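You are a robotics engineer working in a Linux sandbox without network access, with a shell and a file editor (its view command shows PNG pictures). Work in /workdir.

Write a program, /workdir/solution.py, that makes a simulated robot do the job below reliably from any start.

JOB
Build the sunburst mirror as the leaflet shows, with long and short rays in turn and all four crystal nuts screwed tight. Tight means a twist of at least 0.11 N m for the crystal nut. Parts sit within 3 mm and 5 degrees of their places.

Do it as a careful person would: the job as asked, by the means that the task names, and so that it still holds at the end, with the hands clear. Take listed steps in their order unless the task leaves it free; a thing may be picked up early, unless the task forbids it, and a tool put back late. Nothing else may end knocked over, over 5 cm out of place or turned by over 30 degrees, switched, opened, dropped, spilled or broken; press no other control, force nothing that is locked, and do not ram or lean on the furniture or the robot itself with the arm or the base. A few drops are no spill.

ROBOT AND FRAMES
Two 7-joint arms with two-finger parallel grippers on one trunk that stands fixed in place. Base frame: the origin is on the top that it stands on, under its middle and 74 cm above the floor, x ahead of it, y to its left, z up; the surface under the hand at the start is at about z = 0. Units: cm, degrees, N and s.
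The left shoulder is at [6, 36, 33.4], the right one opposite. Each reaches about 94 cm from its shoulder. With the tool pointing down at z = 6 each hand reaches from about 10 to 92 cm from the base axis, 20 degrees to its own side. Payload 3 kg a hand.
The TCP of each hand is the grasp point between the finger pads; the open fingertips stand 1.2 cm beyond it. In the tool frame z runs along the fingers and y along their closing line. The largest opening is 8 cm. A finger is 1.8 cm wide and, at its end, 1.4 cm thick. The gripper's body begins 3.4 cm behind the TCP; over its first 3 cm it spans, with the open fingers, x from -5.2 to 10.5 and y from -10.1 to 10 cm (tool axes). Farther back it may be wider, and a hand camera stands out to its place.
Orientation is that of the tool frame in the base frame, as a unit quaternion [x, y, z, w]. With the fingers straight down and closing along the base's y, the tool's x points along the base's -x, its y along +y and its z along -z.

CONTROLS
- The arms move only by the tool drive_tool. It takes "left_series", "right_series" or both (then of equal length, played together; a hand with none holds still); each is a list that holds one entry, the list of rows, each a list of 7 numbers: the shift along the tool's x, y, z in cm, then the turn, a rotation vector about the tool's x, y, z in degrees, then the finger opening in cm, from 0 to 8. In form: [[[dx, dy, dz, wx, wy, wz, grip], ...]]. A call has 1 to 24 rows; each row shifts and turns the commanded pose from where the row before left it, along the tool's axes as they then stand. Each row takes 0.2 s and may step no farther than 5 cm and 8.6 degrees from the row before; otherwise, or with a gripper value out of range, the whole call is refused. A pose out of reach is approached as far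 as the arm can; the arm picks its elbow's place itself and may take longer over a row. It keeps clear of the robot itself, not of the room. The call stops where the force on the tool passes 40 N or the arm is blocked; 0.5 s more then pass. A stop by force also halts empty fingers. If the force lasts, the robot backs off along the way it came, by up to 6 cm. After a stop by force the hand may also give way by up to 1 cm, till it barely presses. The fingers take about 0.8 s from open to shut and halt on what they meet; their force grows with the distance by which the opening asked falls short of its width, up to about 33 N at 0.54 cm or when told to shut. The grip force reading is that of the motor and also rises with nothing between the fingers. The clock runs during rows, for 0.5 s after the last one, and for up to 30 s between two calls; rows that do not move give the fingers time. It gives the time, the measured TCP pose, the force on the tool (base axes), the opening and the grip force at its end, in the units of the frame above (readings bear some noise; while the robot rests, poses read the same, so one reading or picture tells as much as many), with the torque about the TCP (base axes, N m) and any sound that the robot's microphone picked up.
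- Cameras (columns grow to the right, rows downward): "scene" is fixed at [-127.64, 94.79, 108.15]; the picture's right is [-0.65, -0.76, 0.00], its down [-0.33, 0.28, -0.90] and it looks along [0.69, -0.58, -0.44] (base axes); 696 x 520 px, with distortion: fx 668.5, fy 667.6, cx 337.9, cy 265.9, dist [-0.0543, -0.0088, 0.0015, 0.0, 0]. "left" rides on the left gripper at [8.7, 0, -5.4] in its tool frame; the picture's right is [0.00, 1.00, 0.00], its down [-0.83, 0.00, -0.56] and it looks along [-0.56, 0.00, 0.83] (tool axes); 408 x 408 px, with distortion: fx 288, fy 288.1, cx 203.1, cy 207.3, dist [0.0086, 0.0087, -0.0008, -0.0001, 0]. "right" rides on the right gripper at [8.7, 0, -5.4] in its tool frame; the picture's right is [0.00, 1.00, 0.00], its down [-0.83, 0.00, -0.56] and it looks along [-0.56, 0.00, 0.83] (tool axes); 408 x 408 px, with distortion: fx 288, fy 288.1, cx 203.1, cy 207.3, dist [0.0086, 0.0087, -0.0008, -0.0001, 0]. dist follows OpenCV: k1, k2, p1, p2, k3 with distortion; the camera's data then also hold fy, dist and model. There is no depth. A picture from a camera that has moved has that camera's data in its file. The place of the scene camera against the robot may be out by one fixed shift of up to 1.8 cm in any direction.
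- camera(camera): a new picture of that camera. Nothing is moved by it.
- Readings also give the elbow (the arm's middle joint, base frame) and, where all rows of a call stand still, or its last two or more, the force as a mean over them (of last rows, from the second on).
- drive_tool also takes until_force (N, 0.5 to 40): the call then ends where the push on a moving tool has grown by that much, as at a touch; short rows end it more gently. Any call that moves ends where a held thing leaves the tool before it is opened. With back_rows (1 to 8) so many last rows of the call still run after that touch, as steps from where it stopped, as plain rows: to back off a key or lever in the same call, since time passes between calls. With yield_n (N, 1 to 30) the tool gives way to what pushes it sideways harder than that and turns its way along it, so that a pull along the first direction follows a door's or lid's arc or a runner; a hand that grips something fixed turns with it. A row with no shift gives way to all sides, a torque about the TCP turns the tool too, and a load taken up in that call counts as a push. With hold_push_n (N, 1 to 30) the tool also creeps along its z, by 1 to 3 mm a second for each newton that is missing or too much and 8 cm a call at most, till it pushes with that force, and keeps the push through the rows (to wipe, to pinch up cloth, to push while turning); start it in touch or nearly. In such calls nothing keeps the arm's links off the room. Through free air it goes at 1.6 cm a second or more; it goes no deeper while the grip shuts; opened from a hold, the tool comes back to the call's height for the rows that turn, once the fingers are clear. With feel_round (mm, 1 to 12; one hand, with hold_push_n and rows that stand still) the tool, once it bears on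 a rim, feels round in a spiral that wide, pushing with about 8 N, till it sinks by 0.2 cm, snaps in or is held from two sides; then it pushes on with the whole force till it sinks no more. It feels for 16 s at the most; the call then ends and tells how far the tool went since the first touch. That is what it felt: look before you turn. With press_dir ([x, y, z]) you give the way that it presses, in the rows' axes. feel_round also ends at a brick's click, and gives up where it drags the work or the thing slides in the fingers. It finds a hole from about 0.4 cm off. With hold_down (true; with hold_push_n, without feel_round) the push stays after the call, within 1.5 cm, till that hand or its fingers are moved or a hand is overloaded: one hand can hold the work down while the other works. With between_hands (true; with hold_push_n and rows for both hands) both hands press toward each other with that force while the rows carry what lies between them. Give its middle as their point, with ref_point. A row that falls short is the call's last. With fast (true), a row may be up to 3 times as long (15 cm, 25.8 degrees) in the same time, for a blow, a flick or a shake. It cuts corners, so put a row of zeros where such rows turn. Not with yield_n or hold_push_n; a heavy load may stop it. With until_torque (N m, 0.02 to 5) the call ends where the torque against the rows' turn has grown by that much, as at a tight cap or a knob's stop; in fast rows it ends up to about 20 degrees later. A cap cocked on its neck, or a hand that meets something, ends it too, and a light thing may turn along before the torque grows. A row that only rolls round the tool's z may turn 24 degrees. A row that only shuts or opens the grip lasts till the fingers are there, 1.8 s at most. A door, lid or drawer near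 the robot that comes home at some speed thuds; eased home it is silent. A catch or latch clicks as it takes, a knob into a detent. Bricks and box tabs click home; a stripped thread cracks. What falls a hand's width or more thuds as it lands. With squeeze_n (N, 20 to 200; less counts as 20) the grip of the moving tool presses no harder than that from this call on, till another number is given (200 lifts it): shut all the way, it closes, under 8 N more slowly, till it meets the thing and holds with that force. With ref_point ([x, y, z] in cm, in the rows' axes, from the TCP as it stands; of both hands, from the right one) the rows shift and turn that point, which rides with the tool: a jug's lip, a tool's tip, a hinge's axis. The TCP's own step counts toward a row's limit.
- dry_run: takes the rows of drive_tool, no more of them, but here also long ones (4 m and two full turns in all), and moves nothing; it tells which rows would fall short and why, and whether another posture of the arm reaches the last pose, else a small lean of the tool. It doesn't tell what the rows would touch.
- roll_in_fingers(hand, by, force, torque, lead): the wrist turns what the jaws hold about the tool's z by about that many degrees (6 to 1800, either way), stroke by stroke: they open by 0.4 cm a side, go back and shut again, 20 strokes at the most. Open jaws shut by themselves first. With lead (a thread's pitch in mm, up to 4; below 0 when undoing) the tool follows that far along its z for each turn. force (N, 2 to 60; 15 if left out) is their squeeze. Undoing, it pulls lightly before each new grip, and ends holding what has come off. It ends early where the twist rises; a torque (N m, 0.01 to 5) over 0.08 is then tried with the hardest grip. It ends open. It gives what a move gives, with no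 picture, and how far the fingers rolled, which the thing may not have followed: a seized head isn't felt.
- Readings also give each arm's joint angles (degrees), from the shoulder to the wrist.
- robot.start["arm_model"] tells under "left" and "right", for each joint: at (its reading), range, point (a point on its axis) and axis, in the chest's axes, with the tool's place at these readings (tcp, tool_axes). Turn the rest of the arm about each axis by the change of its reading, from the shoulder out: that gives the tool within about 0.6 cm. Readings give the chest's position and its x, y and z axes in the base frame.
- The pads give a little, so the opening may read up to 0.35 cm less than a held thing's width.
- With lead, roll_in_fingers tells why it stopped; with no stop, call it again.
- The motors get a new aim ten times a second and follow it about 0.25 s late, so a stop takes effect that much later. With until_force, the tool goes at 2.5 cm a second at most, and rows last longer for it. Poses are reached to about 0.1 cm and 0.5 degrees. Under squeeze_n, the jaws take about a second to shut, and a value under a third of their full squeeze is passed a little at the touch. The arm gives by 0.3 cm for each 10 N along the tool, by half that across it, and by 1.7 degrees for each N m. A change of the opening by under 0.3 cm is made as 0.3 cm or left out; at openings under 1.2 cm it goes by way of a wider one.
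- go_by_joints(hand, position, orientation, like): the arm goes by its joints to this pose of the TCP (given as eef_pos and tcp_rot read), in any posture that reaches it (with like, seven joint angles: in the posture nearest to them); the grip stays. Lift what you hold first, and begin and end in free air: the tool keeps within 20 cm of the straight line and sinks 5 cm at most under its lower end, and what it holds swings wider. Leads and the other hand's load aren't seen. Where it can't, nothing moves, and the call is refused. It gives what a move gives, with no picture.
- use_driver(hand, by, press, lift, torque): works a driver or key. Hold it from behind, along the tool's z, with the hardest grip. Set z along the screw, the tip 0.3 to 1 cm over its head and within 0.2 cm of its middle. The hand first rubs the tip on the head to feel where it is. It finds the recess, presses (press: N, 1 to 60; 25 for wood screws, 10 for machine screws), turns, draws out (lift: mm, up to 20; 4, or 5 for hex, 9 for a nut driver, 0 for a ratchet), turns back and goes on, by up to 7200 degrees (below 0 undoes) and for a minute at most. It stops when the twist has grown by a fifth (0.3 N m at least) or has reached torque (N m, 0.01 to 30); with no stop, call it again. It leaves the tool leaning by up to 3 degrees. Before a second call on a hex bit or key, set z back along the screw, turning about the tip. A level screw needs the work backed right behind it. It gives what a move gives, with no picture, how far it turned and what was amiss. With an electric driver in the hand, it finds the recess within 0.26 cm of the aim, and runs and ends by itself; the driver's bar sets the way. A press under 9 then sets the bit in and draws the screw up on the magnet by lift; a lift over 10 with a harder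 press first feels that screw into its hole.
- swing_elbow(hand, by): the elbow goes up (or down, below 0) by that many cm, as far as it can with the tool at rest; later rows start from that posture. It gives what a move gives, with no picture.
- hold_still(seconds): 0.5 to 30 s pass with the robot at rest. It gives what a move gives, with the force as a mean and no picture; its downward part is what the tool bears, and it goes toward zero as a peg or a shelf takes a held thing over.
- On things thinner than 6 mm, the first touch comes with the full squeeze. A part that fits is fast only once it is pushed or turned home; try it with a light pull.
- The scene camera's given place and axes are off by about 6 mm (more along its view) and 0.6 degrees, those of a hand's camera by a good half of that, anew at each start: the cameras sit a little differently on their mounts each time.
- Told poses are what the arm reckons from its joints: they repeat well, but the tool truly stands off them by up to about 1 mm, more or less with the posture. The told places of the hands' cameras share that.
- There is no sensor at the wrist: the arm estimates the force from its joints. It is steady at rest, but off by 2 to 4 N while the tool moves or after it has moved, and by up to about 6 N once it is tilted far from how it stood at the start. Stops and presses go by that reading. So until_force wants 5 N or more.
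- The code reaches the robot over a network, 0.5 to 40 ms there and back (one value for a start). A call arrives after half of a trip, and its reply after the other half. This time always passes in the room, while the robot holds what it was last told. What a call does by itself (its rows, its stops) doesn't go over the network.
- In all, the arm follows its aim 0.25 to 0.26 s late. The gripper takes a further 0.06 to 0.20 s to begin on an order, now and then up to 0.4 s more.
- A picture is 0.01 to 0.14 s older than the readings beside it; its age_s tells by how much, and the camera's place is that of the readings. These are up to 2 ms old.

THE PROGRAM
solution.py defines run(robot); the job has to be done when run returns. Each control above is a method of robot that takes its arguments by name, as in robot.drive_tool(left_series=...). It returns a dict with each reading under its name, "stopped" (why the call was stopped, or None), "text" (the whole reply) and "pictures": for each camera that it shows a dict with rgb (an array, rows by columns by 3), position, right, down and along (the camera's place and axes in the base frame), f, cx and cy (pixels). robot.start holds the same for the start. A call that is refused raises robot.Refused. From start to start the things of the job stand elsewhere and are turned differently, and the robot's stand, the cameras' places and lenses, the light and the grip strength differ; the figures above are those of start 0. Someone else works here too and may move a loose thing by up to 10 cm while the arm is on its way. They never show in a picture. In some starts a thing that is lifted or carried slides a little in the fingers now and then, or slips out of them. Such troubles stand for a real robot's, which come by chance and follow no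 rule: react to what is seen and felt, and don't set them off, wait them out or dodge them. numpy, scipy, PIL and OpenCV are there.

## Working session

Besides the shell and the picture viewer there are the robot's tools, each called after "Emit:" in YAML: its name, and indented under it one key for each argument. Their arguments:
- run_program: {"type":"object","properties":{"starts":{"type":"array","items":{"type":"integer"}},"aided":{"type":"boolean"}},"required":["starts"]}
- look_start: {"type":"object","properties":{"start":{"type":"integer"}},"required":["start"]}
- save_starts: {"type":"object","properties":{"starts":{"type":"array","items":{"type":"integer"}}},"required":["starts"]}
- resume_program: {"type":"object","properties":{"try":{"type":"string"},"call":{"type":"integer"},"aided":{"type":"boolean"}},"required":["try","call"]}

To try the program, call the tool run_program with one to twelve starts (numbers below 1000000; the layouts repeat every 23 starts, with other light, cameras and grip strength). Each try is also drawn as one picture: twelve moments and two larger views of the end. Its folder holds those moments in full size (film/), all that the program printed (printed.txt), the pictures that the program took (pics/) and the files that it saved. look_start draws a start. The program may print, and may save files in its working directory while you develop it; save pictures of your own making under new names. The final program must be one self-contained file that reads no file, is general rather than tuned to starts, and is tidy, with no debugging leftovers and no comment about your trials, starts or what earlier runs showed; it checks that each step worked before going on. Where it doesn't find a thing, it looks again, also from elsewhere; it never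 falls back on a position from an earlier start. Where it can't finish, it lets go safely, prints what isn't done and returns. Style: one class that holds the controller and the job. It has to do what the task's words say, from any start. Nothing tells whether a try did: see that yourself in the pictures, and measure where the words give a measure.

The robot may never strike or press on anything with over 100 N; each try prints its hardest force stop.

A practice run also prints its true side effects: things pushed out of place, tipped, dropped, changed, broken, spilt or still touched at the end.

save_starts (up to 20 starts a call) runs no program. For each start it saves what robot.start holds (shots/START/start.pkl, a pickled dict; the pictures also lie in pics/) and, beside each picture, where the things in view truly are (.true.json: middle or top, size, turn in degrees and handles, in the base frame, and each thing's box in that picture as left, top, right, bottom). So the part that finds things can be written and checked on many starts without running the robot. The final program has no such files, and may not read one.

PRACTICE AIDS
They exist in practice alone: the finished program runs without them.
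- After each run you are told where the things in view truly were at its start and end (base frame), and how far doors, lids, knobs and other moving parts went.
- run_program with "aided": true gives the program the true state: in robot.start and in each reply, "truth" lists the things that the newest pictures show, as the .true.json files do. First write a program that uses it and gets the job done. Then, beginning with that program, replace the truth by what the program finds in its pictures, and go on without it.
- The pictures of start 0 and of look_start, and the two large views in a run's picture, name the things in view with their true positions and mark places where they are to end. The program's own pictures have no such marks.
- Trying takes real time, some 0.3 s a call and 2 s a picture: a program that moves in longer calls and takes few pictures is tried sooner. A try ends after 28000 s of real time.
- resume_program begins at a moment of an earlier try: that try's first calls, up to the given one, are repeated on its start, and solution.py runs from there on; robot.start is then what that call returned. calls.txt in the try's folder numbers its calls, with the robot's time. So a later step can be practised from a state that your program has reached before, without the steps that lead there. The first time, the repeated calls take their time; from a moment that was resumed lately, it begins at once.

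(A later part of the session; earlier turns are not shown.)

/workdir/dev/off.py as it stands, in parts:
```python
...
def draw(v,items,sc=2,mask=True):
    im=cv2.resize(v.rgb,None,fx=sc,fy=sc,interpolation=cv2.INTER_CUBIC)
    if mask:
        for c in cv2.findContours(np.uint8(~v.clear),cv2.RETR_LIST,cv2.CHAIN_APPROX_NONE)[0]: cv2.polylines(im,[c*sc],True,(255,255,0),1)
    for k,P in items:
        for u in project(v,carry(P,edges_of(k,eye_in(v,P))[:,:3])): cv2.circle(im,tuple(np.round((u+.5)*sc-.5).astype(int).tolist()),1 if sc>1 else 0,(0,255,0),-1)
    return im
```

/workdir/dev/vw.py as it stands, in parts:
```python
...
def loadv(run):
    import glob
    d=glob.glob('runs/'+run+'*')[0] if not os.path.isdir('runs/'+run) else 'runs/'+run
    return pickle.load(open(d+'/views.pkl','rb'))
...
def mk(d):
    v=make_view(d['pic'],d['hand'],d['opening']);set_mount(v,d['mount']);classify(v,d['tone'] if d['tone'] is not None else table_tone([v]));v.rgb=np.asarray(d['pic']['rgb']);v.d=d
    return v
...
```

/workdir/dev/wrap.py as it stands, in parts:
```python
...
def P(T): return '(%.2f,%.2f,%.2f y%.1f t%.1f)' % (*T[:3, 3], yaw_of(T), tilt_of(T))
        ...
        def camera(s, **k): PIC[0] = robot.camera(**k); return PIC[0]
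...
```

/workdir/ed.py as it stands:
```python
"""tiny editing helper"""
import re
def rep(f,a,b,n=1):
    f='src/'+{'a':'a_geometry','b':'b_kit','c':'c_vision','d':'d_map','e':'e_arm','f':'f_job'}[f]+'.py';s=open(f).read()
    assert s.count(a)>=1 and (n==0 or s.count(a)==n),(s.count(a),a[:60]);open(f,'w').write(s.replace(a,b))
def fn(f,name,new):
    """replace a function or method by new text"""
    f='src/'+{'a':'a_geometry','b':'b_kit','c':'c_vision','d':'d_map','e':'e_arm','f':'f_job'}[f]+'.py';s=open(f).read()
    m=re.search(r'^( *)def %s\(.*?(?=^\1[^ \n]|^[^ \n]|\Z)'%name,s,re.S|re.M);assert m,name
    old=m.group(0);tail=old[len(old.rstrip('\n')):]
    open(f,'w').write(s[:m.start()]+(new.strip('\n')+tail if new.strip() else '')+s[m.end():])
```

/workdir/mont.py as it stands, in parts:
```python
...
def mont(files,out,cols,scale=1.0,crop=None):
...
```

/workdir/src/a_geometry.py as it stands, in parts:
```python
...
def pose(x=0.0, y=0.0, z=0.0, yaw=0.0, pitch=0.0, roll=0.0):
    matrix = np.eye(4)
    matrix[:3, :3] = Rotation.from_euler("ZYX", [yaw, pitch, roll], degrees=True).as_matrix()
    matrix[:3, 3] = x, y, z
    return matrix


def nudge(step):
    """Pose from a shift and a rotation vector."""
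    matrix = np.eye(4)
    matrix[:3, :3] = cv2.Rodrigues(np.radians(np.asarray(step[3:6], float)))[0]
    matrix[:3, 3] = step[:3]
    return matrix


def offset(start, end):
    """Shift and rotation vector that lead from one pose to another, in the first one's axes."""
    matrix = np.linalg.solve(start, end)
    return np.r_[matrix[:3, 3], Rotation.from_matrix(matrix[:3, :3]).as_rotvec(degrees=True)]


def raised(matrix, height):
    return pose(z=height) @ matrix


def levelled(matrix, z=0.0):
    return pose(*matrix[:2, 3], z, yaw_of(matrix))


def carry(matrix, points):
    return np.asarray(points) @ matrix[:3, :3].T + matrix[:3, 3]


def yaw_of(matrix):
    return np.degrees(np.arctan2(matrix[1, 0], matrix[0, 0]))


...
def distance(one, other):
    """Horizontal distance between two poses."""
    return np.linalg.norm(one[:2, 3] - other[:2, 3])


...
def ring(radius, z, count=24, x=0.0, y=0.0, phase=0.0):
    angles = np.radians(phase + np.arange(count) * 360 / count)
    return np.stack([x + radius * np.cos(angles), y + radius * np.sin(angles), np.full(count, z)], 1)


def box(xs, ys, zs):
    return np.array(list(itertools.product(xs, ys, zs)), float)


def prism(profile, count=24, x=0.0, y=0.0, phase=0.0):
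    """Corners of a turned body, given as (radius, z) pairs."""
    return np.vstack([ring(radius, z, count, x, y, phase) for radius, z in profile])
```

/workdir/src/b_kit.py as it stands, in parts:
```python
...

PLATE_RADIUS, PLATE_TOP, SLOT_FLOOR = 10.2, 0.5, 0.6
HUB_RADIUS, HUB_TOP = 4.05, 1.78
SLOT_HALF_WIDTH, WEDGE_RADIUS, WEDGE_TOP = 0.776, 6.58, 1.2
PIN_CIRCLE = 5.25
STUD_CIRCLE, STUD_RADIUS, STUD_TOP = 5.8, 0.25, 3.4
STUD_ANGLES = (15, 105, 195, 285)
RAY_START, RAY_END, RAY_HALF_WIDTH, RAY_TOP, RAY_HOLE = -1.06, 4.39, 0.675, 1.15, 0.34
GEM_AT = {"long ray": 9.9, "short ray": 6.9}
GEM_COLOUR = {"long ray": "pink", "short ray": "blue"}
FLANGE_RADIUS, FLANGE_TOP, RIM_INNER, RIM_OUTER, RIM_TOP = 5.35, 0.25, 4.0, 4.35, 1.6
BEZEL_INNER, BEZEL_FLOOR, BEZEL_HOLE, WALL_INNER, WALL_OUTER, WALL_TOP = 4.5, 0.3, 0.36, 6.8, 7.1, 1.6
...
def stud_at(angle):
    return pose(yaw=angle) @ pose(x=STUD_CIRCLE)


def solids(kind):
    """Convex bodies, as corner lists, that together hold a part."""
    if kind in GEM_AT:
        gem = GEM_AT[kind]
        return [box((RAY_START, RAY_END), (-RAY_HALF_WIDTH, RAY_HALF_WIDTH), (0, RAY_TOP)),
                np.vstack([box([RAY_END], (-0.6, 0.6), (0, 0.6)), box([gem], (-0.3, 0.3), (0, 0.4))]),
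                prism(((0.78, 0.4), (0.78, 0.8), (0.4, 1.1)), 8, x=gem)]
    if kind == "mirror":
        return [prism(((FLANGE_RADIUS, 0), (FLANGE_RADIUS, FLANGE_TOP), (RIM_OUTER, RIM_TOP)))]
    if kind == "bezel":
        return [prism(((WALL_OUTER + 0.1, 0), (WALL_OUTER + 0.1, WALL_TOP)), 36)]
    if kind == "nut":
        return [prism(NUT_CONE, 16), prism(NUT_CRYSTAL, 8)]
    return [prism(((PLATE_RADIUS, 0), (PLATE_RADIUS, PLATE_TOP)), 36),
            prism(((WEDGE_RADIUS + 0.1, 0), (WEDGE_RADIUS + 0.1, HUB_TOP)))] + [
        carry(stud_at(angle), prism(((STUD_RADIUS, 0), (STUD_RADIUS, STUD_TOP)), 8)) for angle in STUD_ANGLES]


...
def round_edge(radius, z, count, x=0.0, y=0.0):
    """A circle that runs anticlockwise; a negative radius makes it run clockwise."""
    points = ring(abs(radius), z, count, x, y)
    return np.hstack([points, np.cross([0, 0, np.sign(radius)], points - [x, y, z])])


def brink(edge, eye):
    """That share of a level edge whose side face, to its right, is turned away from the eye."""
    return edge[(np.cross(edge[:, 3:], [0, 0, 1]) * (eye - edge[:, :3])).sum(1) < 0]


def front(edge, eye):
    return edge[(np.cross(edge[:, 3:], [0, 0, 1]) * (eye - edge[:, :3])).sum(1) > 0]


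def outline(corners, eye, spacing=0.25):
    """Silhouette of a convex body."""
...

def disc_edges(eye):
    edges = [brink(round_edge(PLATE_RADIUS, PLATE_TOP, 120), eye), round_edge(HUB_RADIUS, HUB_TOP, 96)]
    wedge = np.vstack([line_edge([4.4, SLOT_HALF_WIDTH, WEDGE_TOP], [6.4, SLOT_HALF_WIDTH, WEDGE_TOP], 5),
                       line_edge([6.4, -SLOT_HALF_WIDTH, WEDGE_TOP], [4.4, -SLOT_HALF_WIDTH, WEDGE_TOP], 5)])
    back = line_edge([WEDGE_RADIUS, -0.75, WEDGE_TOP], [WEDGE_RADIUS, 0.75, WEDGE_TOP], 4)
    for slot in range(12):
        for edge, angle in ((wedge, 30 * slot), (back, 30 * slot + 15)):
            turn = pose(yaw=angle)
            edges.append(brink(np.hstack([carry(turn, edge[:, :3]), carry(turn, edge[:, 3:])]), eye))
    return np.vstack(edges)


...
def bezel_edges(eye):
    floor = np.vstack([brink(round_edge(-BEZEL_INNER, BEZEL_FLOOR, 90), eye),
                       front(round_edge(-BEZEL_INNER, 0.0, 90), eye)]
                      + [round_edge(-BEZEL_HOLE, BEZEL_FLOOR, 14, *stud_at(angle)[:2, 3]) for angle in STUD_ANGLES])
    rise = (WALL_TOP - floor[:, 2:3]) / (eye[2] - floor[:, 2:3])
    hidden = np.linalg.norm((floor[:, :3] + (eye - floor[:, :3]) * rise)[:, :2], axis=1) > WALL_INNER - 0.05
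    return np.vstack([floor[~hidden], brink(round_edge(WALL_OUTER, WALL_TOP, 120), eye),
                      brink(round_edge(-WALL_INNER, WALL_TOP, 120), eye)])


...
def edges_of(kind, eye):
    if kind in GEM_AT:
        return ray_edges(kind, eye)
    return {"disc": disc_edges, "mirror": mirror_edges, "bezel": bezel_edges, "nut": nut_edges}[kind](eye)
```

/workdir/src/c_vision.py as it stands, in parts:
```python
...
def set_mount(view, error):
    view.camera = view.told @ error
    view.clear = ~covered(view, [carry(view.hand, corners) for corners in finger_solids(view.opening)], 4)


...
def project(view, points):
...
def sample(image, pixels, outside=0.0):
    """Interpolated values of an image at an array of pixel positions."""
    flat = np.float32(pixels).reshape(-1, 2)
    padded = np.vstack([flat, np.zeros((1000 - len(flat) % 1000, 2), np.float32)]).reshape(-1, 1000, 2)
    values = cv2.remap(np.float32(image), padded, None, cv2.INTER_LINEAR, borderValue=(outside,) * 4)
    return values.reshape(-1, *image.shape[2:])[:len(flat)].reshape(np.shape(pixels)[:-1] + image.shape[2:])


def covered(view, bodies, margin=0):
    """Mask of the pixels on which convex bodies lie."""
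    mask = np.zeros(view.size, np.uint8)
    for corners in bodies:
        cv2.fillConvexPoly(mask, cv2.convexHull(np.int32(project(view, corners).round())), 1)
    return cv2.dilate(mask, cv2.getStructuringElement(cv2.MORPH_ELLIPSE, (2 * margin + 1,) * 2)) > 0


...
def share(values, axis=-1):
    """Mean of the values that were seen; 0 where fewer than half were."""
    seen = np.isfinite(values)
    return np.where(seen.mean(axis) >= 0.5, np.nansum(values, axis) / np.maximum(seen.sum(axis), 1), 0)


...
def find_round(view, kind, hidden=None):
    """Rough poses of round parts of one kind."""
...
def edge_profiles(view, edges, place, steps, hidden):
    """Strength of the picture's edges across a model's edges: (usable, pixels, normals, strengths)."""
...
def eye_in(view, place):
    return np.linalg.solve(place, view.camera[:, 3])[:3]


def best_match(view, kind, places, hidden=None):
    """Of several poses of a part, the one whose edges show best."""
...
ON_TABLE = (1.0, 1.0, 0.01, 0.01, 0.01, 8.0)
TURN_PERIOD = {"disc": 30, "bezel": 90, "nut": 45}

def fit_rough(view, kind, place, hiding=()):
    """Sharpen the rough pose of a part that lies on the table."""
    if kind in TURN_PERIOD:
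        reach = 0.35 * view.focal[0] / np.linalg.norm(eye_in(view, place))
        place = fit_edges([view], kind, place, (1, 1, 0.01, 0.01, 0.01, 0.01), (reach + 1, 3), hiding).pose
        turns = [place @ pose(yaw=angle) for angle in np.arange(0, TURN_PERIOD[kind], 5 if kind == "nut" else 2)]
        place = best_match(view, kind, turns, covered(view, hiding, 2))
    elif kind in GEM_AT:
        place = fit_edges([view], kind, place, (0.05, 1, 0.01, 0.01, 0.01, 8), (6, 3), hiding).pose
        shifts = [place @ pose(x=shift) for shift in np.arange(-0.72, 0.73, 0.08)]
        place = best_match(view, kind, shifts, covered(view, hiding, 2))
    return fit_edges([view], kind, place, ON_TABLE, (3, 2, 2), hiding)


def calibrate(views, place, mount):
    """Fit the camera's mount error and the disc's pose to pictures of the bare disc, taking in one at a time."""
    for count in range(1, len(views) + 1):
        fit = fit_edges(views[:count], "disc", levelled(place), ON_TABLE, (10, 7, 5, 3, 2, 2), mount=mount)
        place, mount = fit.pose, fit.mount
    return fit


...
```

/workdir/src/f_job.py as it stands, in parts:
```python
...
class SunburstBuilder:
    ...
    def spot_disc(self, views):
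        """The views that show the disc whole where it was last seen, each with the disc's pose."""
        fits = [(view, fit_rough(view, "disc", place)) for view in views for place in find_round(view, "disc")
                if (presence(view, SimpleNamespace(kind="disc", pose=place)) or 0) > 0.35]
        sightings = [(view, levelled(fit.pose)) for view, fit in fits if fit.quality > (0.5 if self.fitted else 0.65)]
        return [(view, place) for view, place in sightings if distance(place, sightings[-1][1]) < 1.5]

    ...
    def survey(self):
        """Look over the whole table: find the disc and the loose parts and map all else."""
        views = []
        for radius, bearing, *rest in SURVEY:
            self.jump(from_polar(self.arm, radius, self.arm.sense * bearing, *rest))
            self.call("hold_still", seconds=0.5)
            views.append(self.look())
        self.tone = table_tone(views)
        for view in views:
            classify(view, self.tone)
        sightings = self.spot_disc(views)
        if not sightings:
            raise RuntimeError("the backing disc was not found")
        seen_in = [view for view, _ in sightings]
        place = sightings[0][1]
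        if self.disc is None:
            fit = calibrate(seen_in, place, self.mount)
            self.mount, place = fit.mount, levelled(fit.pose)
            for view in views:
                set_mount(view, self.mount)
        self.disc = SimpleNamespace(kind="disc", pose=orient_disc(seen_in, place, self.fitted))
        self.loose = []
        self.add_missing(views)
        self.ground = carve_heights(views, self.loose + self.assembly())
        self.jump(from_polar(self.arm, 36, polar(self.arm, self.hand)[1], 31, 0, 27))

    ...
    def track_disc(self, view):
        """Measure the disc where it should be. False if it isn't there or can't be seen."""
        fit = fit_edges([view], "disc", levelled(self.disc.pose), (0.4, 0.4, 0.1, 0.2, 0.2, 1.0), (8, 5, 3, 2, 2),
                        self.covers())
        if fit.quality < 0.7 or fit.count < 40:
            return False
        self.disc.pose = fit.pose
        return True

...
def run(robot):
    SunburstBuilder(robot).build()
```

View /workdir/v/a.png

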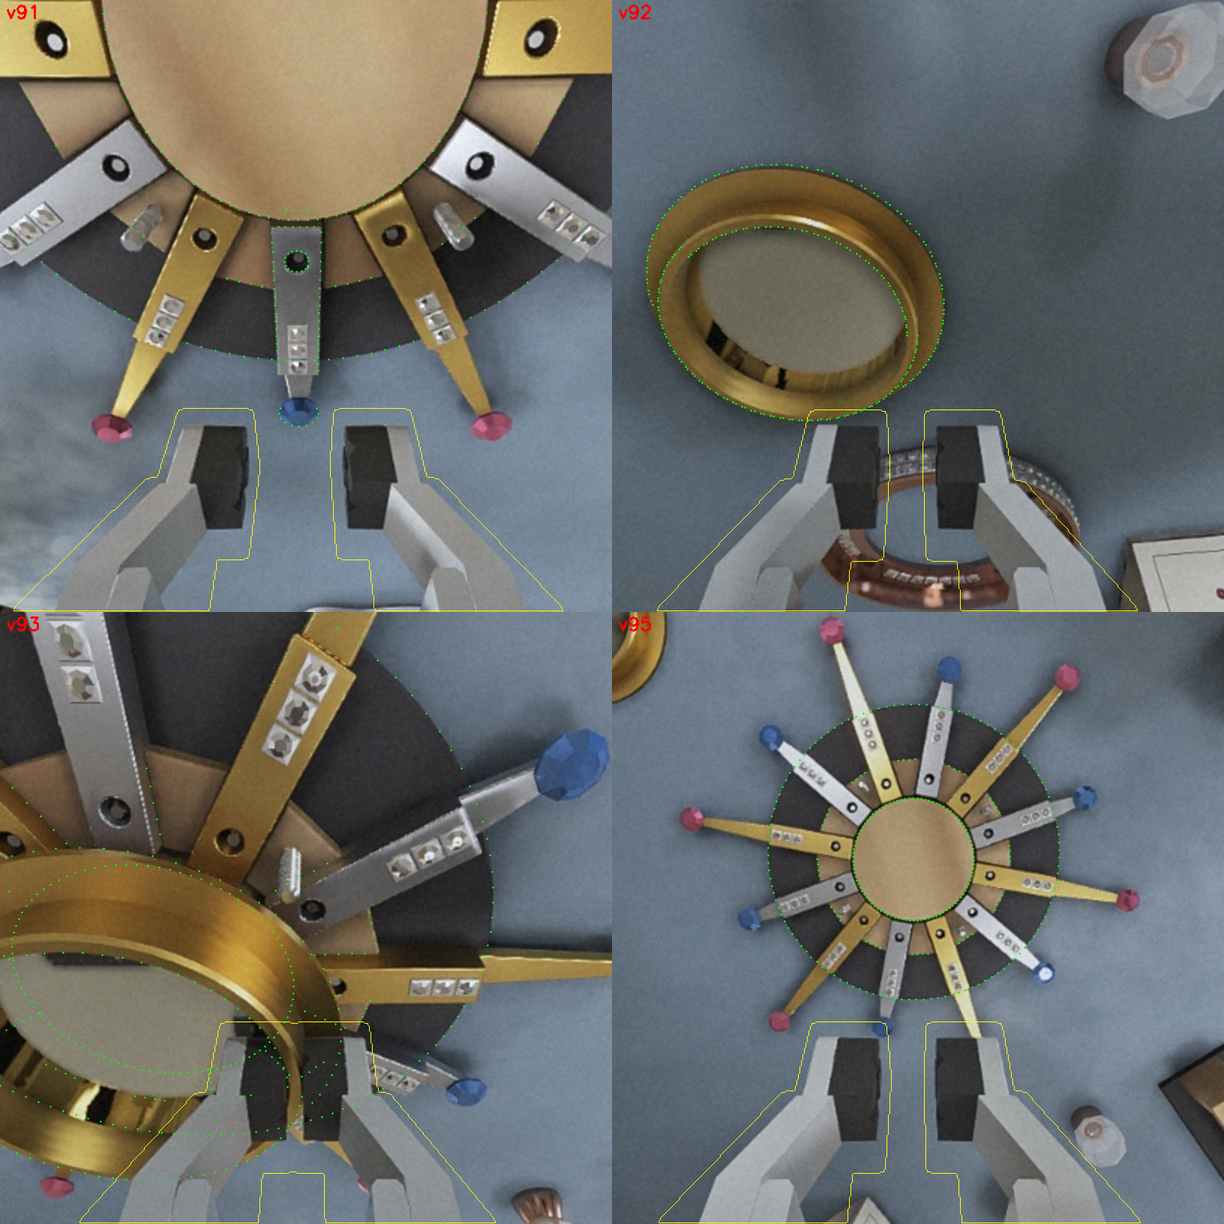

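```bash
cd /workdir && export OMP_NUM_THREADS=1 OPENBLAS_NUM_THREADS=1 && cat > /tmp/e.py <<'EOF'
import sys;sys.path.insert(0,'.')
from ed import *
rep('b','''def disc_edges(eye):''','''def moved(edge, place):
    return np.hstack([carry(place, edge[:, :3]), edge[:, 3:] @ place[:3, :3].T])


def disc_edges(eye):''')
rep('b','''    for slot in range(12):
        for edge, angle in ((wedge, 30 * slot), (back, 30 * slot + 15)):
            turn = pose(yaw=angle)
            edges.append(brink(np.hstack([carry(turn, edge[:, :3]), carry(turn, edge[:, 3:])]), eye))
    return np.vstack(edges)
''','''    slot = np.vstack([wedge, moved(back, pose(yaw=15))])
    return np.vstack(edges + [brink(moved(slot, pose(yaw=angle)), eye) for angle in range(0, 360, 30)])


def stud_edges(eye):
    edge = outline(prism(((STUD_RADIUS, STUD_TOP - 0.9), (STUD_RADIUS, STUD_TOP)), 12), eye, 0.12)
    return edge[edge[:, 2] > STUD_TOP - 0.85]
''')
rep('b','''    return {"disc": disc_edges, "mirror": mirror_edges, "bezel": bezel_edges, "nut": nut_edges}[kind](eye)''',
'''    return dict(disc=disc_edges, stud=stud_edges, mirror=mirror_edges, bezel=bezel_edges, nut=nut_edges)[kind](eye)''')
fn('c','fit_edges','''
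def match_edges(view, edges, place, reach, hidden):
    """Pair a model's edge points with edges in a picture: (count in view, points, pixels, normals)."""
    steps = np.arange(-reach - 0.5, reach + 0.75, 0.5)
    usable, pixels, normals, strength = edge_profiles(view, edges, place, steps, hidden)
    before, here, after = strength[:, :-2], strength[:, 1:-1], strength[:, 2:]
    merit = np.where((here >= before) & (here > after) & (here > 5),
                     np.sqrt(here) * (1 - 0.5 * (steps[1:-1] / (reach + 0.5)) ** 2), 0)
    index = np.arange(len(edges)), merit.argmax(1)
    shift = steps[index[1] + 1] + 0.25 * (before - after)[index] / np.minimum((before - 2 * here + after)[index], -1e-6)
    found = usable & (merit[index] > 0)
    return usable.sum(), edges[found, :3], (pixels + normals * shift[:, None])[found], normals[found]


def fit_edges(views, kind, start, spread, reaches=(6, 4, 2.5, 2), hiding=(), riders=(), mount=None):
    """Fit a part's edges to pictures.

    spread says how far the pose may be off along and about the part's own axes. hiding lists bodies that
    may stand in front of it. riders are things that sit on the part, as (kind, seats, hiding). If the camera's
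    mount error is given, that is fitted as well. The result holds the pose, the mount error, the count of
    edge points in view and the share of them that were found.
    """
    spread = np.r_[spread, [0.5] * 3 + [0.7] * 3] if mount is not None else np.array(spread, float)
    change = np.zeros(6) if mount is None else np.r_[np.zeros(6), offset(np.eye(4), mount)]
    layers = [(view, name, seats, covered(view, bodies, 2)) for view in views
              for name, seats, bodies in [(kind, [np.eye(4)], hiding), *riders] if seats]

    def settle(values):
        if mount is not None:
            for view in views:
                view.camera = view.told @ nudge(values[6:])
        return start @ nudge(values)

    def misses(values):
        place = settle(values)
        return np.concatenate([((project(view, carry(place, points)) - targets) * normals).sum(1)
                               for view, _, points, targets, normals in matches])

    for reach in reaches:
        place, matches = settle(change), []
        for view, name, seats, hidden in layers:
            edges = np.vstack([moved(edges_of(name, eye_in(view, place @ seat)), seat) for seat in seats])
            matches.append((view, *match_edges(view, edges, place, reach, hidden)))
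        for _ in range(4):
            miss = misses(change)
            slopes = np.stack([(misses(change + step) - miss) * 1e3 for step in np.eye(len(change)) * 1e-3], 1)
            scale = max(0.5, reach / 4)
            weight = 1 / (1 + (miss / scale) ** 2) / (3 * scale) ** 2
            change -= np.linalg.solve(slopes.T @ (slopes * weight[:, None]) + np.diag(spread ** -2.0),
                                      slopes.T @ (miss * weight) + change * spread ** -2.0)
    count = sum(match[1] for match in matches)
    return SimpleNamespace(pose=settle(change), count=count, quality=(abs(misses(change)) < 1.2).sum() / max(count, 10),
                           mount=None if mount is None else nudge(change[6:]))
''')
EOF
python /tmp/e.py; cat > /tmp/a.py <<'EOF'
__name__='x';exec(open('dev/vw.py').read())
# residuals per edge group, to refine the dimensions
from scipy.optimize import least_squares
import collections
def collect(kind,who):
    out=[]
    for run in('011_start0','011_start4'):
        for d in loadv(run)[20:]:
            F=[f for f in d['fits'] if f[0]==kind and f[3] in who and f[2]>.6]
            if F: out.append((mk(d),F[-1][1]))
    return out
def refit(kinds,names,data,spread):
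    G=globals()
    for it in range(3):
        rows=[];rhs=[]
        for kind,v,Pp in data:
            f=fit_edges([v],kind,Pp,spread,(3,2));eye=eye_in(v,f.pose);E=edges_of(kind,eye)
            n,pts,tg,nr=match_edges(v,E,f.pose,2.5,None);idx=[np.flatnonzero((E[:,:3]==p).all(1))[0] for p in pts]
            r=((project(v,carry(f.pose,pts))-tg)*nr).sum(1);J=[];ok=True
            for nm in names:
                G[nm]+=1e-4;E2=edges_of(kind,eye);G[nm]-=1e-4
                if len(E2)!=len(E): ok=False;break
                J.append((((project(v,carry(f.pose,E2[idx,:3]))-tg)*nr).sum(1)-r)*1e4)
            if not ok: continue
            Jp=np.stack([(((project(v,carry(f.pose@nudge(s),pts))-tg)*nr).sum(1)-r)*1e3 for s in np.eye(6)*1e-3],1)
            w=1/np.sqrt(1+(r/.7)**2);J=np.array(J).T*w[:,None];Jp=Jp*w[:,None]
            Q=np.eye(len(r))-Jp@np.linalg.solve(Jp.T@Jp+np.diag(np.array(spread,float)**-2)*2,Jp.T)
            rows.append(Q@J);rhs.append(Q@(r*w))
        A=np.vstack(rows);b=np.concatenate(rhs);dx=-np.linalg.solve(A.T@A+np.eye(len(names))*20,A.T@b)
        for nm,e in zip(names,dx): G[nm]+=e
    print(len(data),' '.join('%s %.3f'%(n,G[n]) for n in names),'rms %.2f'%b.std(),'q %.2f'%np.mean([fit_edges([v],k,p,spread,(3,2)).quality for k,v,p in data]))
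if 1:
  for kind in GEM_AT:
    D=[(kind,v,p) for v,p in collect(kind,('fit_rough',))]
    refit(0,['RAY_START','RAY_HALF_WIDTH','RAY_TOP','RAY_HOLE'],D,ON_TABLE)
  D=[('mirror',v,p) for v,p in collect('mirror',('fit_rough',))]
  refit(0,['FLANGE_RADIUS','FLANGE_TOP','RIM_INNER','RIM_OUTER','RIM_TOP'],D,ON_TABLE)
EOF
python /tmp/a.py; cp /tmp/a.py dev/refit.py
```

```text
17 RAY_START -1.068 RAY_HALF_WIDTH 0.695 RAY_TOP 1.177 RAY_HOLE 0.330 rms 0.31 q 0.93
21 RAY_START -1.073 RAY_HALF_WIDTH 0.693 RAY_TOP 1.248 RAY_HOLE 0.329 rms 0.30 q 0.93
26 FLANGE_RADIUS 5.394 FLANGE_TOP 0.126 RIM_INNER 4.073 RIM_OUTER 4.379 RIM_TOP 1.397 rms 0.32 q 0.83
```

```bash
cd /workdir && export OMP_NUM_THREADS=1 OPENBLAS_NUM_THREADS=1 && cat > /tmp/a.py <<'EOF'
exec(open('dev/refit.py').read().split('if 1:')[0])
D=[('mirror',v,p) for v,p in collect('mirror',('fit_rough',))]
H=[('mirror',v,p) for v,p in collect('mirror',('measure_held',))]
refit(0,['FLANGE_RADIUS','FLANGE_TOP','RIM_INNER','RIM_OUTER','RIM_TOP'],D+H,(1,1,.08,.5,.5,8))
B=[('bezel',v,p) for v,p in collect('bezel',('fit_rough','measure_held'))]
ims=[]
for k,v,p in D[:1]+H[:1]+B[:2]:
    f=fit_edges([v],k,p,(1,1,.05,.5,.5,8),(3,2));im=draw(v,[(k,f.pose)],3,False);u=project(v,f.pose[:3,3])*3
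    x,y=np.clip(u-[380,420],0,1224-760).astype(int);ims.append(im[y:y+760,x:x+760]);print(k,f.quality,f.count,offset(p,f.pose))
mont(ims,'v/a.png',2,.85)
EOF
python /tmp/a.py
```

```text
72 FLANGE_RADIUS 5.307 FLANGE_TOP 0.412 RIM_INNER 4.026 RIM_OUTER 4.327 RIM_TOP 1.631 rms 0.27 q 0.92
mirror 0.8928571428571429 112 [ 0.02 -0.01 -0.03  0.05  0.04 -0.64]
mirror 0.9285714285714286 42 [-0.04  0.02  0.01  0.04  0.22  0.01]
bezel 0.9095744680851063 188 [-0.01  0.01  0.03  0.07 -0.06  0.36]
bezel 0.8489583333333334 192 [-0.    0.01  0.01  0.   -0.04 -0.02]
```

View /workdir/v/a.png

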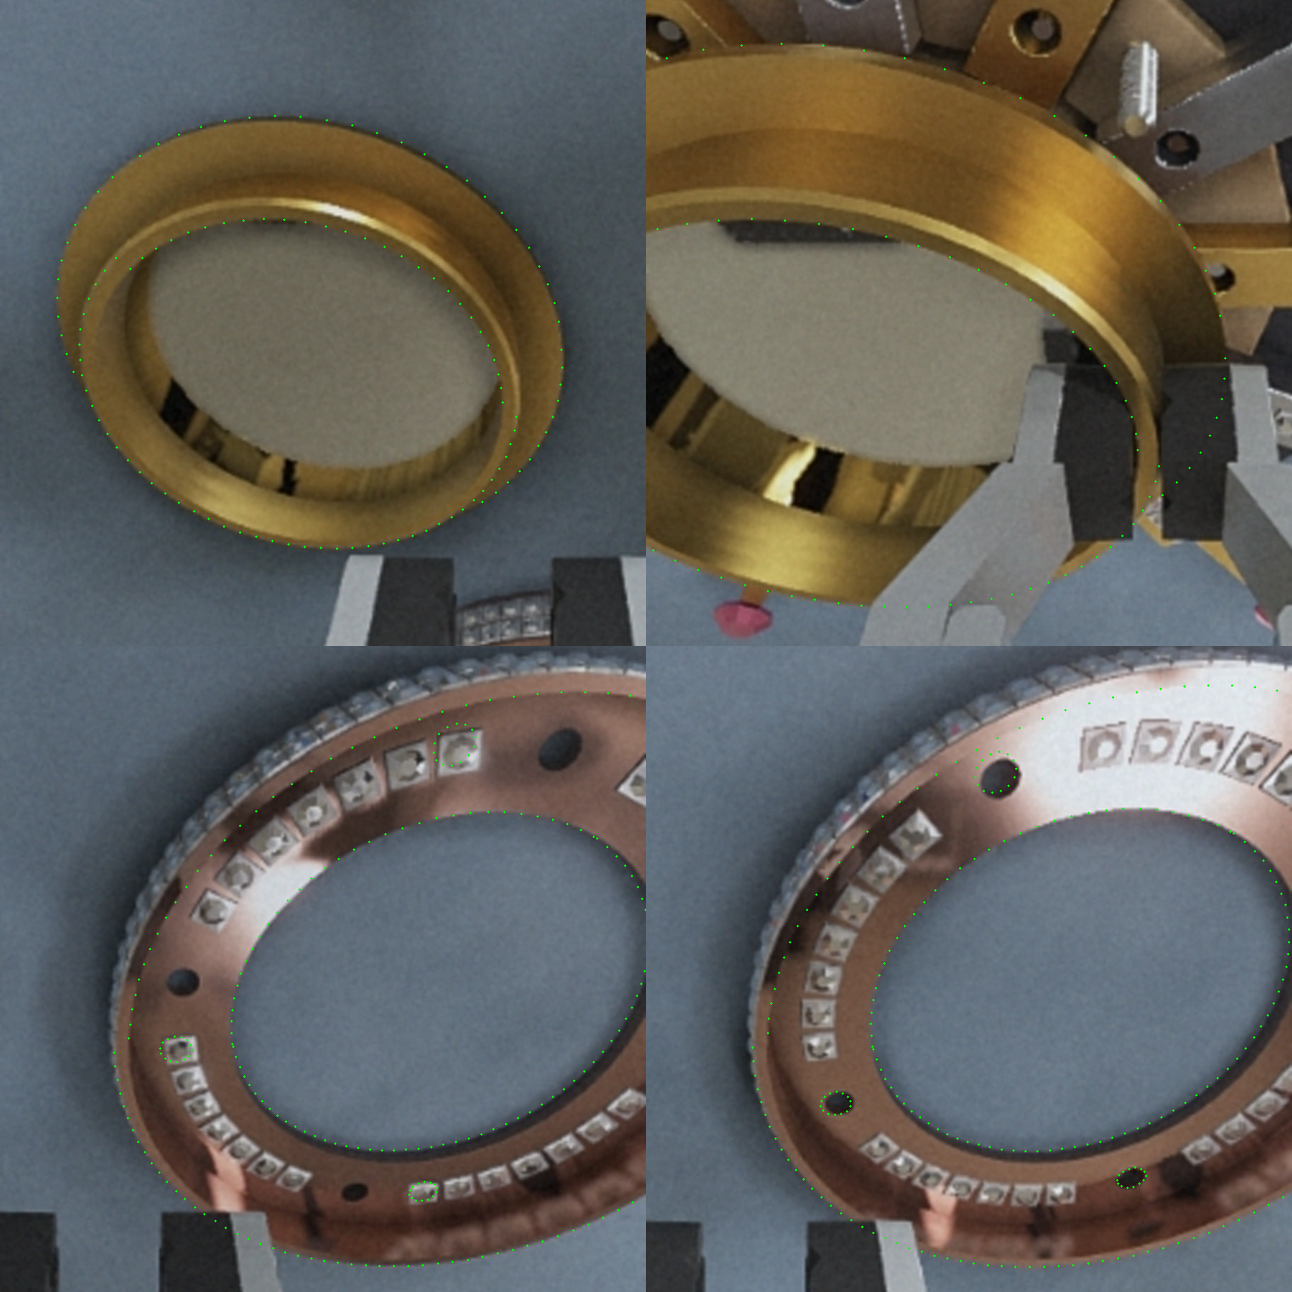

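```bash
cd /workdir && export OMP_NUM_THREADS=1 OPENBLAS_NUM_THREADS=1 && cat > /tmp/e.py <<'EOF'
import sys;sys.path.insert(0,'.')
from ed import *
rep('b','-1.06, 4.39, 0.675, 1.15, 0.34','-1.07, 4.39, 0.693, 1.19, 0.33')
rep('b','5.35, 0.25, 4.0, 4.35, 1.6','5.32, 0.3, 4.03, 4.33, 1.6')
rep('b','''    floor = np.vstack([brink(round_edge(-BEZEL_INNER, BEZEL_FLOOR, 90), eye),
                       front(round_edge(-BEZEL_INNER, 0.0, 90), eye)]''','''    floor = np.vstack([round_edge(-BEZEL_INNER, BEZEL_FLOOR, 90), front(round_edge(-BEZEL_INNER, 0.0, 90), eye)]''')
rep('c','''def fit_rough(''','''def orient_bezel(view, place):
    """The turn of the bezel at which its holes show, with plain metal instead of crystals on both sides."""
    roughness = np.minimum(np.hypot(*np.gradient(view.image, axis=(0, 1))).sum(2), 25)
    roughness[~view.clear] = np.nan
    rim, plain = ring(BEZEL_HOLE, BEZEL_FLOOR, 12), box((-0.35, 0, 0.35), (-0.85, -0.65, 0.65, 0.85), [BEZEL_FLOOR])
    turns, scores = [place @ pose(yaw=angle) for angle in np.arange(0, 90, 1.5)], []
    for turned in turns:
        holes = np.array([carry(turned @ stud_at(angle), np.vstack([rim, plain])) for angle in STUD_ANGLES])
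        values = sample(roughness, project(view, holes), np.nan)
        scores.append(np.sum(share(values[:, :len(rim)]) - 1.5 * share(values[:, len(rim):])))
    return turns[np.argmax(scores)]


def fit_rough(''')
rep('c','''        turns = [place @ pose(yaw=angle) for angle in np.arange(0, TURN_PERIOD[kind], 5 if kind == "nut" else 2)]
        place = best_match(view, kind, turns, covered(view, hiding, 2))
''','''        if kind == "bezel":
            place = orient_bezel(view, place)
        else:
            turns = [place @ pose(yaw=angle) for angle in np.linspace(0, TURN_PERIOD[kind], 15, endpoint=False)]
            place = best_match(view, kind, turns, covered(view, hiding, 2))
''')
EOF
python /tmp/e.py; cat > /tmp/a.py <<'EOF'
exec(open('dev/refit.py').read().split('if 1:')[0])
B=[]
for run in('010_start0','011_start0','011_start4'):
    V=loadv(run)
    for i,d in enumerate(V):
        b=[p for p in d['loose'] if p.kind=='bezel'];v=mk(d)
        for p in find_round(v,'bezel'):
            f=fit_rough(v,'bezel',p)
            if f.quality>.55 and f.count>150:
                print('%s v%d (%.1f %.1f) y%.1f q%.2f z%.0f;'%(run[:3],i,*f.pose[:2,3],yaw_of(f.pose)%90,f.quality,v.camera[2,3]),end=' ')
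                if v.camera[2,3]<22: B.append(('bezel',v,f.pose))
print()
refit(0,['BEZEL_INNER','BEZEL_FLOOR','BEZEL_HOLE','WALL_INNER','WALL_OUTER','WALL_TOP','STUD_CIRCLE'],B,(1,1,.05,.2,.2,8))
EOF
python /tmp/a.py
```

```text
010 v5 (27.1 -0.0) y33.1 q0.92 z40; 010 v6 (27.0 0.2) y33.2 q0.81 z40; 010 v7 (27.2 0.5) y33.2 q0.85 z41; 010 v8 (27.3 0.2) y33.1 q0.86 z41; 011 v5 (27.1 0.0) y33.2 q0.90 z40; 011 v6 (26.9 0.2) y32.9 q0.81 z40; 011 v7 (27.1 0.4) y33.1 q0.86 z42; 011 v8 (27.3 0.2) y33.0 q0.83 z42; 011 v5 (21.3 8.0) y82.4 q0.64 z40; 011 v6 (21.4 8.1) y10.7 q0.84 z40; 011 v7 (21.5 8.1) y10.5 q0.97 z42; 011 v8 (21.5 8.0) y10.4 q0.90 z42; 011 v119 (21.6 8.1) y10.0 q0.76 z29; 011 v121 (21.6 8.1) y10.2 q0.80 z29; 011 v127 (21.6 8.1) y9.9 q0.82 z29; Traceback (most recent call last):
  File "/tmp/a.py", line 13, in <module>
    refit(0,['BEZEL_INNER','BEZEL_FLOOR','BEZEL_HOLE','WALL_INNER','WALL_OUTER','WALL_TOP','STUD_CIRCLE'],B,(1,1,.05,.2,.2,8))
    ~~~~~^^^^^^^^^^^^^^^^^^^^^^^^^^^^^^^^^^^^^^^^^^^^^^^^^^^^^^^^^^^^^^^^^^^^^^^^^^^^^^^^^^^^^^^^^^^^^^^^^^^^^^^^^^^^^^^^^^^^^
  File "<string>", line 29, in refit
    return _nx.concatenate(arrs, 0, dtype=dtype, casting=casting)
           ~~~~~~~~~~~~~~~^^^^^^^^^^^^^^^^^^^^^^^^^^^^^^^^^^^^^^^
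ValueError: need at least one array to concatenate
```

```bash
cd /workdir && export OMP_NUM_THREADS=1 OPENBLAS_NUM_THREADS=1 && cat > /tmp/a.py <<'EOF'
exec(open('dev/refit.py').read().split('if 1:')[0])
B=[]
for run in('009_start0','010_start0','011_start0'):
  for d in loadv(run):
    F=[f for f in d['fits'] if f[0]=='bezel']
    if F:
        v=mk(d);p=orient_bezel(v,F[-1][1]);f=fit_edges([v],'bezel',p,(1,1,.05,.2,.2,8),(3,2));print(run,F[-1][3],P(f.pose),'%.2f'%f.quality,f.count)
        if run!='009_start0' and f.quality>.6: B.append(('bezel',v,f.pose))
refit(0,['BEZEL_INNER','BEZEL_FLOOR','BEZEL_HOLE','WALL_INNER','WALL_OUTER','WALL_TOP','STUD_CIRCLE'],B,(1,1,.05,.2,.2,8))
EOF
python /tmp/a.py
```

```text
009_start0 fit_rough (27.15,0.47,-0.00 y123.3 t0.1) 0.86 229
009_start0 measure_held (51.59,-80.03,3.45 y-68.5 t0.6) 0.73 113
010_start0 fit_rough (27.10,0.53,-0.03 y122.5 t0.2) 0.86 223
010_start0 measure_held (61.10,-13.96,3.59 y14.0 t1.6) 0.77 99
011_start0 fit_rough (26.98,0.41,0.04 y-146.5 t0.0) 0.79 230
011_start0 fit_rough (27.02,0.40,0.03 y123.3 t0.0) 0.81 237
011_start0 measure_held (51.62,-80.11,3.44 y-68.7 t0.5) 0.71 107
5 BEZEL_INNER 4.530 BEZEL_FLOOR 0.392 BEZEL_HOLE 0.346 WALL_INNER 6.788 WALL_OUTER 7.073 WALL_TOP 1.593 STUD_CIRCLE 5.693 rms 0.28 q 0.89
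```

```bash
cd /workdir && export OMP_NUM_THREADS=1 OPENBLAS_NUM_THREADS=1 && cat > /tmp/a.py <<'EOF'
exec(open('dev/refit.py').read().split('if 1:')[0])
_e=edges_of;STUD_PHASE=15.
def edges_of(kind,eye):
    if kind!='ds': return _e(kind,eye)
    S=[stud_at(STUD_PHASE+a) for a in (0,90,180,270)]
    return np.vstack([disc_edges(eye)]+[moved(stud_edges(carry(np.linalg.inv(s),eye)),s) for s in S])
D=[]
for run in('010_start0','010_start4','011_start0','011_start4'):
  for d in loadv(run)[20:]:
    F=[f for f in d['fits'] if f[0]=='disc' and f[3]=='calibrate']
    if F and not d['fitted']:
        nxt=[e for e in loadv(run) if e['time']>d['time']+25][0];d['mount']=nxt['mount'];D.append(('ds',mk(d),F[-1][1]))
refit(0,['PLATE_RADIUS','PLATE_TOP','HUB_RADIUS','HUB_TOP','SLOT_HALF_WIDTH','WEDGE_RADIUS','WEDGE_TOP','STUD_CIRCLE','STUD_RADIUS','STUD_TOP','STUD_PHASE'],D,(1,1,.03,.1,.1,8))
k,v,p=D[2];f=fit_edges([v],k,p,(1,1,.05,.2,.2,8),(3,2));mont([draw(v,[(k,f.pose)],3,False)[:800]],'v/a.png',1,.9)
EOF
python /tmp/a.py
```

```text
20 PLATE_RADIUS 10.224 PLATE_TOP 0.411 HUB_RADIUS 4.065 HUB_TOP 1.744 SLOT_HALF_WIDTH 0.777 WEDGE_RADIUS 6.613 WEDGE_TOP 1.150 STUD_CIRCLE 5.741 STUD_RADIUS 0.240 STUD_TOP 3.186 STUD_PHASE 14.954 rms 0.29 q 0.97
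```

View /workdir/v/a.png

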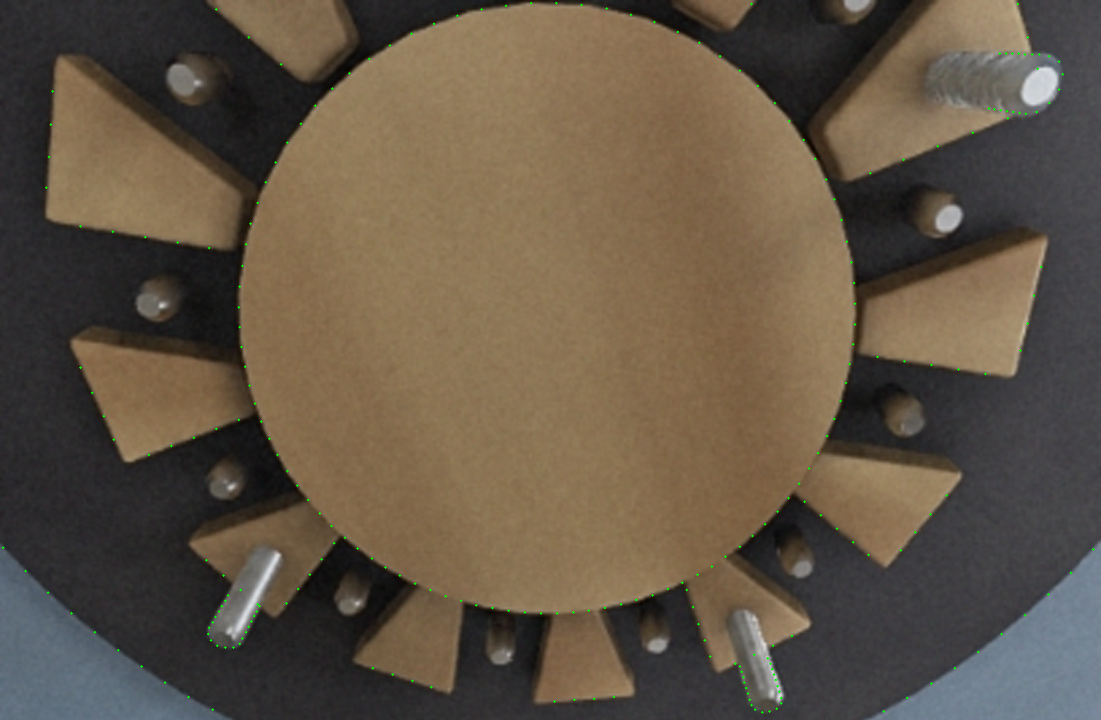

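```bash
cd /workdir && export OMP_NUM_THREADS=1 OPENBLAS_NUM_THREADS=1 && cat > dev/ba.py <<'EOF'
exec(open('dev/refit.py').read().split('if 1:')[0])
_e=edges_of;G=globals();STUD_TOP=3.2;STUD_CIRCLE=5.74
def edges_of(kind,eye):
    if kind!='ds': return _e(kind,eye)
    S=[stud_at(a) for a in STUD_ANGLES]
    return np.vstack([disc_edges(eye)]+[moved(stud_edges(carry(np.linalg.inv(s),eye)),s) for s in S]+[round_edge(TIP_R,TIP_Z,8,*s[:2,3]) for s in S]+[round_edge(PIN_R,PIN_Z,6,*carry(pose(yaw=a),[PIN_CIRCLE,0,0])[:2]) for a in range(0,360,30)])
TIP_R,TIP_Z,PIN_R,PIN_Z=.16,3.3,.16,1.55
names=['PLATE_RADIUS','PLATE_TOP','HUB_RADIUS','HUB_TOP','SLOT_HALF_WIDTH','WEDGE_RADIUS','WEDGE_TOP','STUD_CIRCLE','STUD_RADIUS','STUD_TOP','TIP_R','TIP_Z','PIN_R','PIN_Z','PIN_CIRCLE']
groups=[];mounts={}
for run in('010_start0','010_start4','011_start0','011_start4'):
  V=loadv(run);mounts[run]=V[-1]['mount']
  for d in V[13:]:
    F=[f for f in d['fits'] if f[0]=='disc' and f[3]=='calibrate']
    if F:
        if not groups or groups[-1][0]!=run or distance(groups[-1][1],F[-1][1])>.3: groups.append([run,levelled(F[-1][1]),[]])
        groups[-1][2].append(mk(d))
runs=list(mounts);n=len(names);N=n+6*len(runs)+3*len(groups)
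for it in range(6):
    A=[];b=[]
    for gi,(run,Pp,W) in enumerate(groups):
        for v in W:
            set_mount(v,mounts[run]);eye=eye_in(v,Pp);E=edges_of('ds',eye);c,pts,tg,nr=match_edges(v,E,Pp,3 if it<3 else 2,None)
            idx=[np.flatnonzero((E[:,:3]==p).all(1))[0] for p in pts];res=lambda P_,q:((project(v,carry(P_,q))-tg)*nr).sum(1)
            r=res(Pp,pts);J=np.zeros((len(r),N+3))
            for k,nm in enumerate(names):
                G[nm]+=1e-6;E2=edges_of('ds',eye);G[nm]-=1e-6
                if len(E2)==len(E): J[:,k]=np.clip((res(Pp,E2[idx,:3])-r)*1e6,-100,100)
            for k,s in enumerate(np.eye(6)[[0,1,5]]*1e-3): J[:,n+6*len(runs)+3*gi+k]=(res(Pp@nudge(s),pts)-r)*1e3
            for k,s in enumerate(np.eye(6)[:3]*1e-3): J[:,N+k]=(res(nudge(s)@Pp,pts)-r)*1e3
            c0=v.camera
            for k,s in enumerate(np.eye(6)*1e-3): v.camera=c0@nudge(s);J[:,n+6*runs.index(run)+k]=(res(Pp,pts)-r)*1e3
            w=1/np.sqrt(1+(r/.6)**2);J*=w[:,None];Jp=J[:,N:];Q=lambda X:X-Jp@np.linalg.solve(Jp.T@Jp+np.eye(3)/.04**2*2,Jp.T@X)
            A.append(Q(J[:,:N]));b.append(Q(r*w))
    A=np.vstack(A);b=np.concatenate(b);dx=-np.linalg.solve(A.T@A+np.eye(N)*3,A.T@b)
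    for nm,e in zip(names,dx): G[nm]+=e
    for i,run in enumerate(runs): mounts[run]=mounts[run]@nudge(dx[n+6*i:n+6*i+6])
    for i,g in enumerate(groups): e=dx[n+6*len(runs)+3*i:][:3];g[1]=g[1]@pose(e[0],e[1],0,e[2])
print(' '.join('%s %.3f'%(k,G[k]) for k in names),b.std())
for r in runs: print(r,offset(np.eye(4),mounts[r]),offset(np.eye(4),loadv(r)[-1]['mount']))
EOF
python dev/ba.py
```

```text
PLATE_RADIUS 10.208 PLATE_TOP 0.575 HUB_RADIUS 4.054 HUB_TOP 1.924 SLOT_HALF_WIDTH 0.773 WEDGE_RADIUS 6.596 WEDGE_TOP 1.328 STUD_CIRCLE 5.709 STUD_RADIUS 0.247 STUD_TOP 3.329 TIP_R 0.155 TIP_Z 3.462 PIN_R 0.160 PIN_Z 1.666 PIN_CIRCLE 5.303 0.2658497699932709
010_start0 [ 0.23  0.16 -0.6   0.04  0.08 -0.09] [ 0.28  0.02 -0.51 -0.23 -0.08  0.17]
010_start4 [-0.33  0.24 -0.14  0.01  0.4  -0.12] [-0.36  0.12 -0.03 -0.19  0.45 -0.04]
011_start0 [ 0.24  0.16 -0.6   0.06  0.05 -0.07] [ 0.26  0.02 -0.5  -0.19 -0.   -0.02]
011_start4 [-0.23  0.32 -0.16  0.25  0.35 -0.5 ] [-0.38  0.16  0.    0.06  0.44  0.54]
```

```bash
cd /workdir && export OMP_NUM_THREADS=1 OPENBLAS_NUM_THREADS=1 && cat > /tmp/e.py <<'EOF'
import sys;sys.path.insert(0,'.')
from ed import *
rep('b','PLATE_RADIUS, PLATE_TOP, SLOT_FLOOR = 10.2, 0.5, 0.6','PLATE_RADIUS, PLATE_TOP = 10.2, 0.59')
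rep('f','SLOT_FLOOR','PLATE_TOP')
rep('b','4.05, 1.78','4.05, 1.93')
rep('b','0.776, 6.58, 1.2','0.773, 6.6, 1.34')
rep('b','PIN_CIRCLE = 5.25','PIN_CIRCLE = 5.3')
rep('b','5.8, 0.25, 3.4','5.7, 0.25, 3.48')
rep('b','''    edge = outline(prism(((STUD_RADIUS, STUD_TOP - 0.9), (STUD_RADIUS, STUD_TOP)), 12), eye, 0.12)
''','''    profile = (STUD_RADIUS, STUD_TOP - 0.9), (STUD_RADIUS, STUD_TOP - 0.14), (STUD_RADIUS - 0.09, STUD_TOP)
    edge = outline(prism(profile, 12), eye, 0.12)
''')
EOF
python /tmp/e.py; cat > /tmp/a.py <<'EOF'
exec(open('dev/refit.py').read().split('if 1:')[0])
VV={}
for run in('010_start0','010_start4','011_start0','011_start4'):
    V=loadv(run);C=[d for d in V[13:] if any(f[3]=='calibrate' for f in d['fits'])][-5:]
    f=calibrate([mk(d) for d in C],C[-1]['fits'][-1][1],V[-1]['mount']);print(offset(np.eye(4),f.mount),f.quality)
    for d in V: d['mount']=f.mount
    VV[run]=V
def col(kind,who,z=0):
    out=[]
    for V in VV.values():
        for d in V[13:]:
            F=[f for f in d['fits'] if f[0]==kind and f[3] in who and f[2]>.6]
            if F:
                v=mk(d);p=F[-1][1]
                if F[-1][3]=='measure_held': p=d['hand']@d['held'].grip;p=raised(F[-1][1],p[2,3]-F[-1][1][2,3])
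                if kind=='bezel': p=orient_bezel(v,p)
                out.append((kind,v,fit_edges([v],kind,p,(1,1,.02,.2,.2,8),(8,5,3)).pose))
    return out
for kind in GEM_AT:
    refit(0,['RAY_START','RAY_HALF_WIDTH','RAY_TOP','RAY_HOLE'],col(kind,('fit_rough',)),ON_TABLE)
refit(0,['FLANGE_RADIUS','FLANGE_TOP','RIM_INNER','RIM_OUTER','RIM_TOP'],col('mirror',('fit_rough',)),ON_TABLE)
refit(0,['BEZEL_INNER','BEZEL_FLOOR','BEZEL_HOLE','WALL_INNER','WALL_OUTER','WALL_TOP','STUD_CIRCLE'],col('bezel',('fit_rough',)),ON_TABLE)
EOF
python /tmp/a.py
```

```text
[ 0.28  0.15 -0.61 -0.03 -0.09  0.17] 0.9940029985007496
[-0.34  0.24 -0.13  0.01  0.42 -0.08] 0.9838087895142636
[ 0.26  0.15 -0.59  0.    0.   -0.01] 0.9906204906204906
[-0.41  0.29 -0.11  0.24  0.57  0.24] 0.9642324888226528
31 RAY_START -1.089 RAY_HALF_WIDTH 0.698 RAY_TOP 1.185 RAY_HOLE 0.336 rms 0.29 q 0.99
27 RAY_START -1.089 RAY_HALF_WIDTH 0.697 RAY_TOP 1.240 RAY_HOLE 0.333 rms 0.29 q 0.95
26 FLANGE_RADIUS 5.469 FLANGE_TOP 0.076 RIM_INNER 4.143 RIM_OUTER 4.399 RIM_TOP 1.400 rms 0.39 q 0.83
3 BEZEL_INNER 4.551 BEZEL_FLOOR 0.409 BEZEL_HOLE 0.351 WALL_INNER 6.814 WALL_OUTER 7.134 WALL_TOP 1.577 STUD_CIRCLE 5.711 rms 0.23 q 0.97
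```

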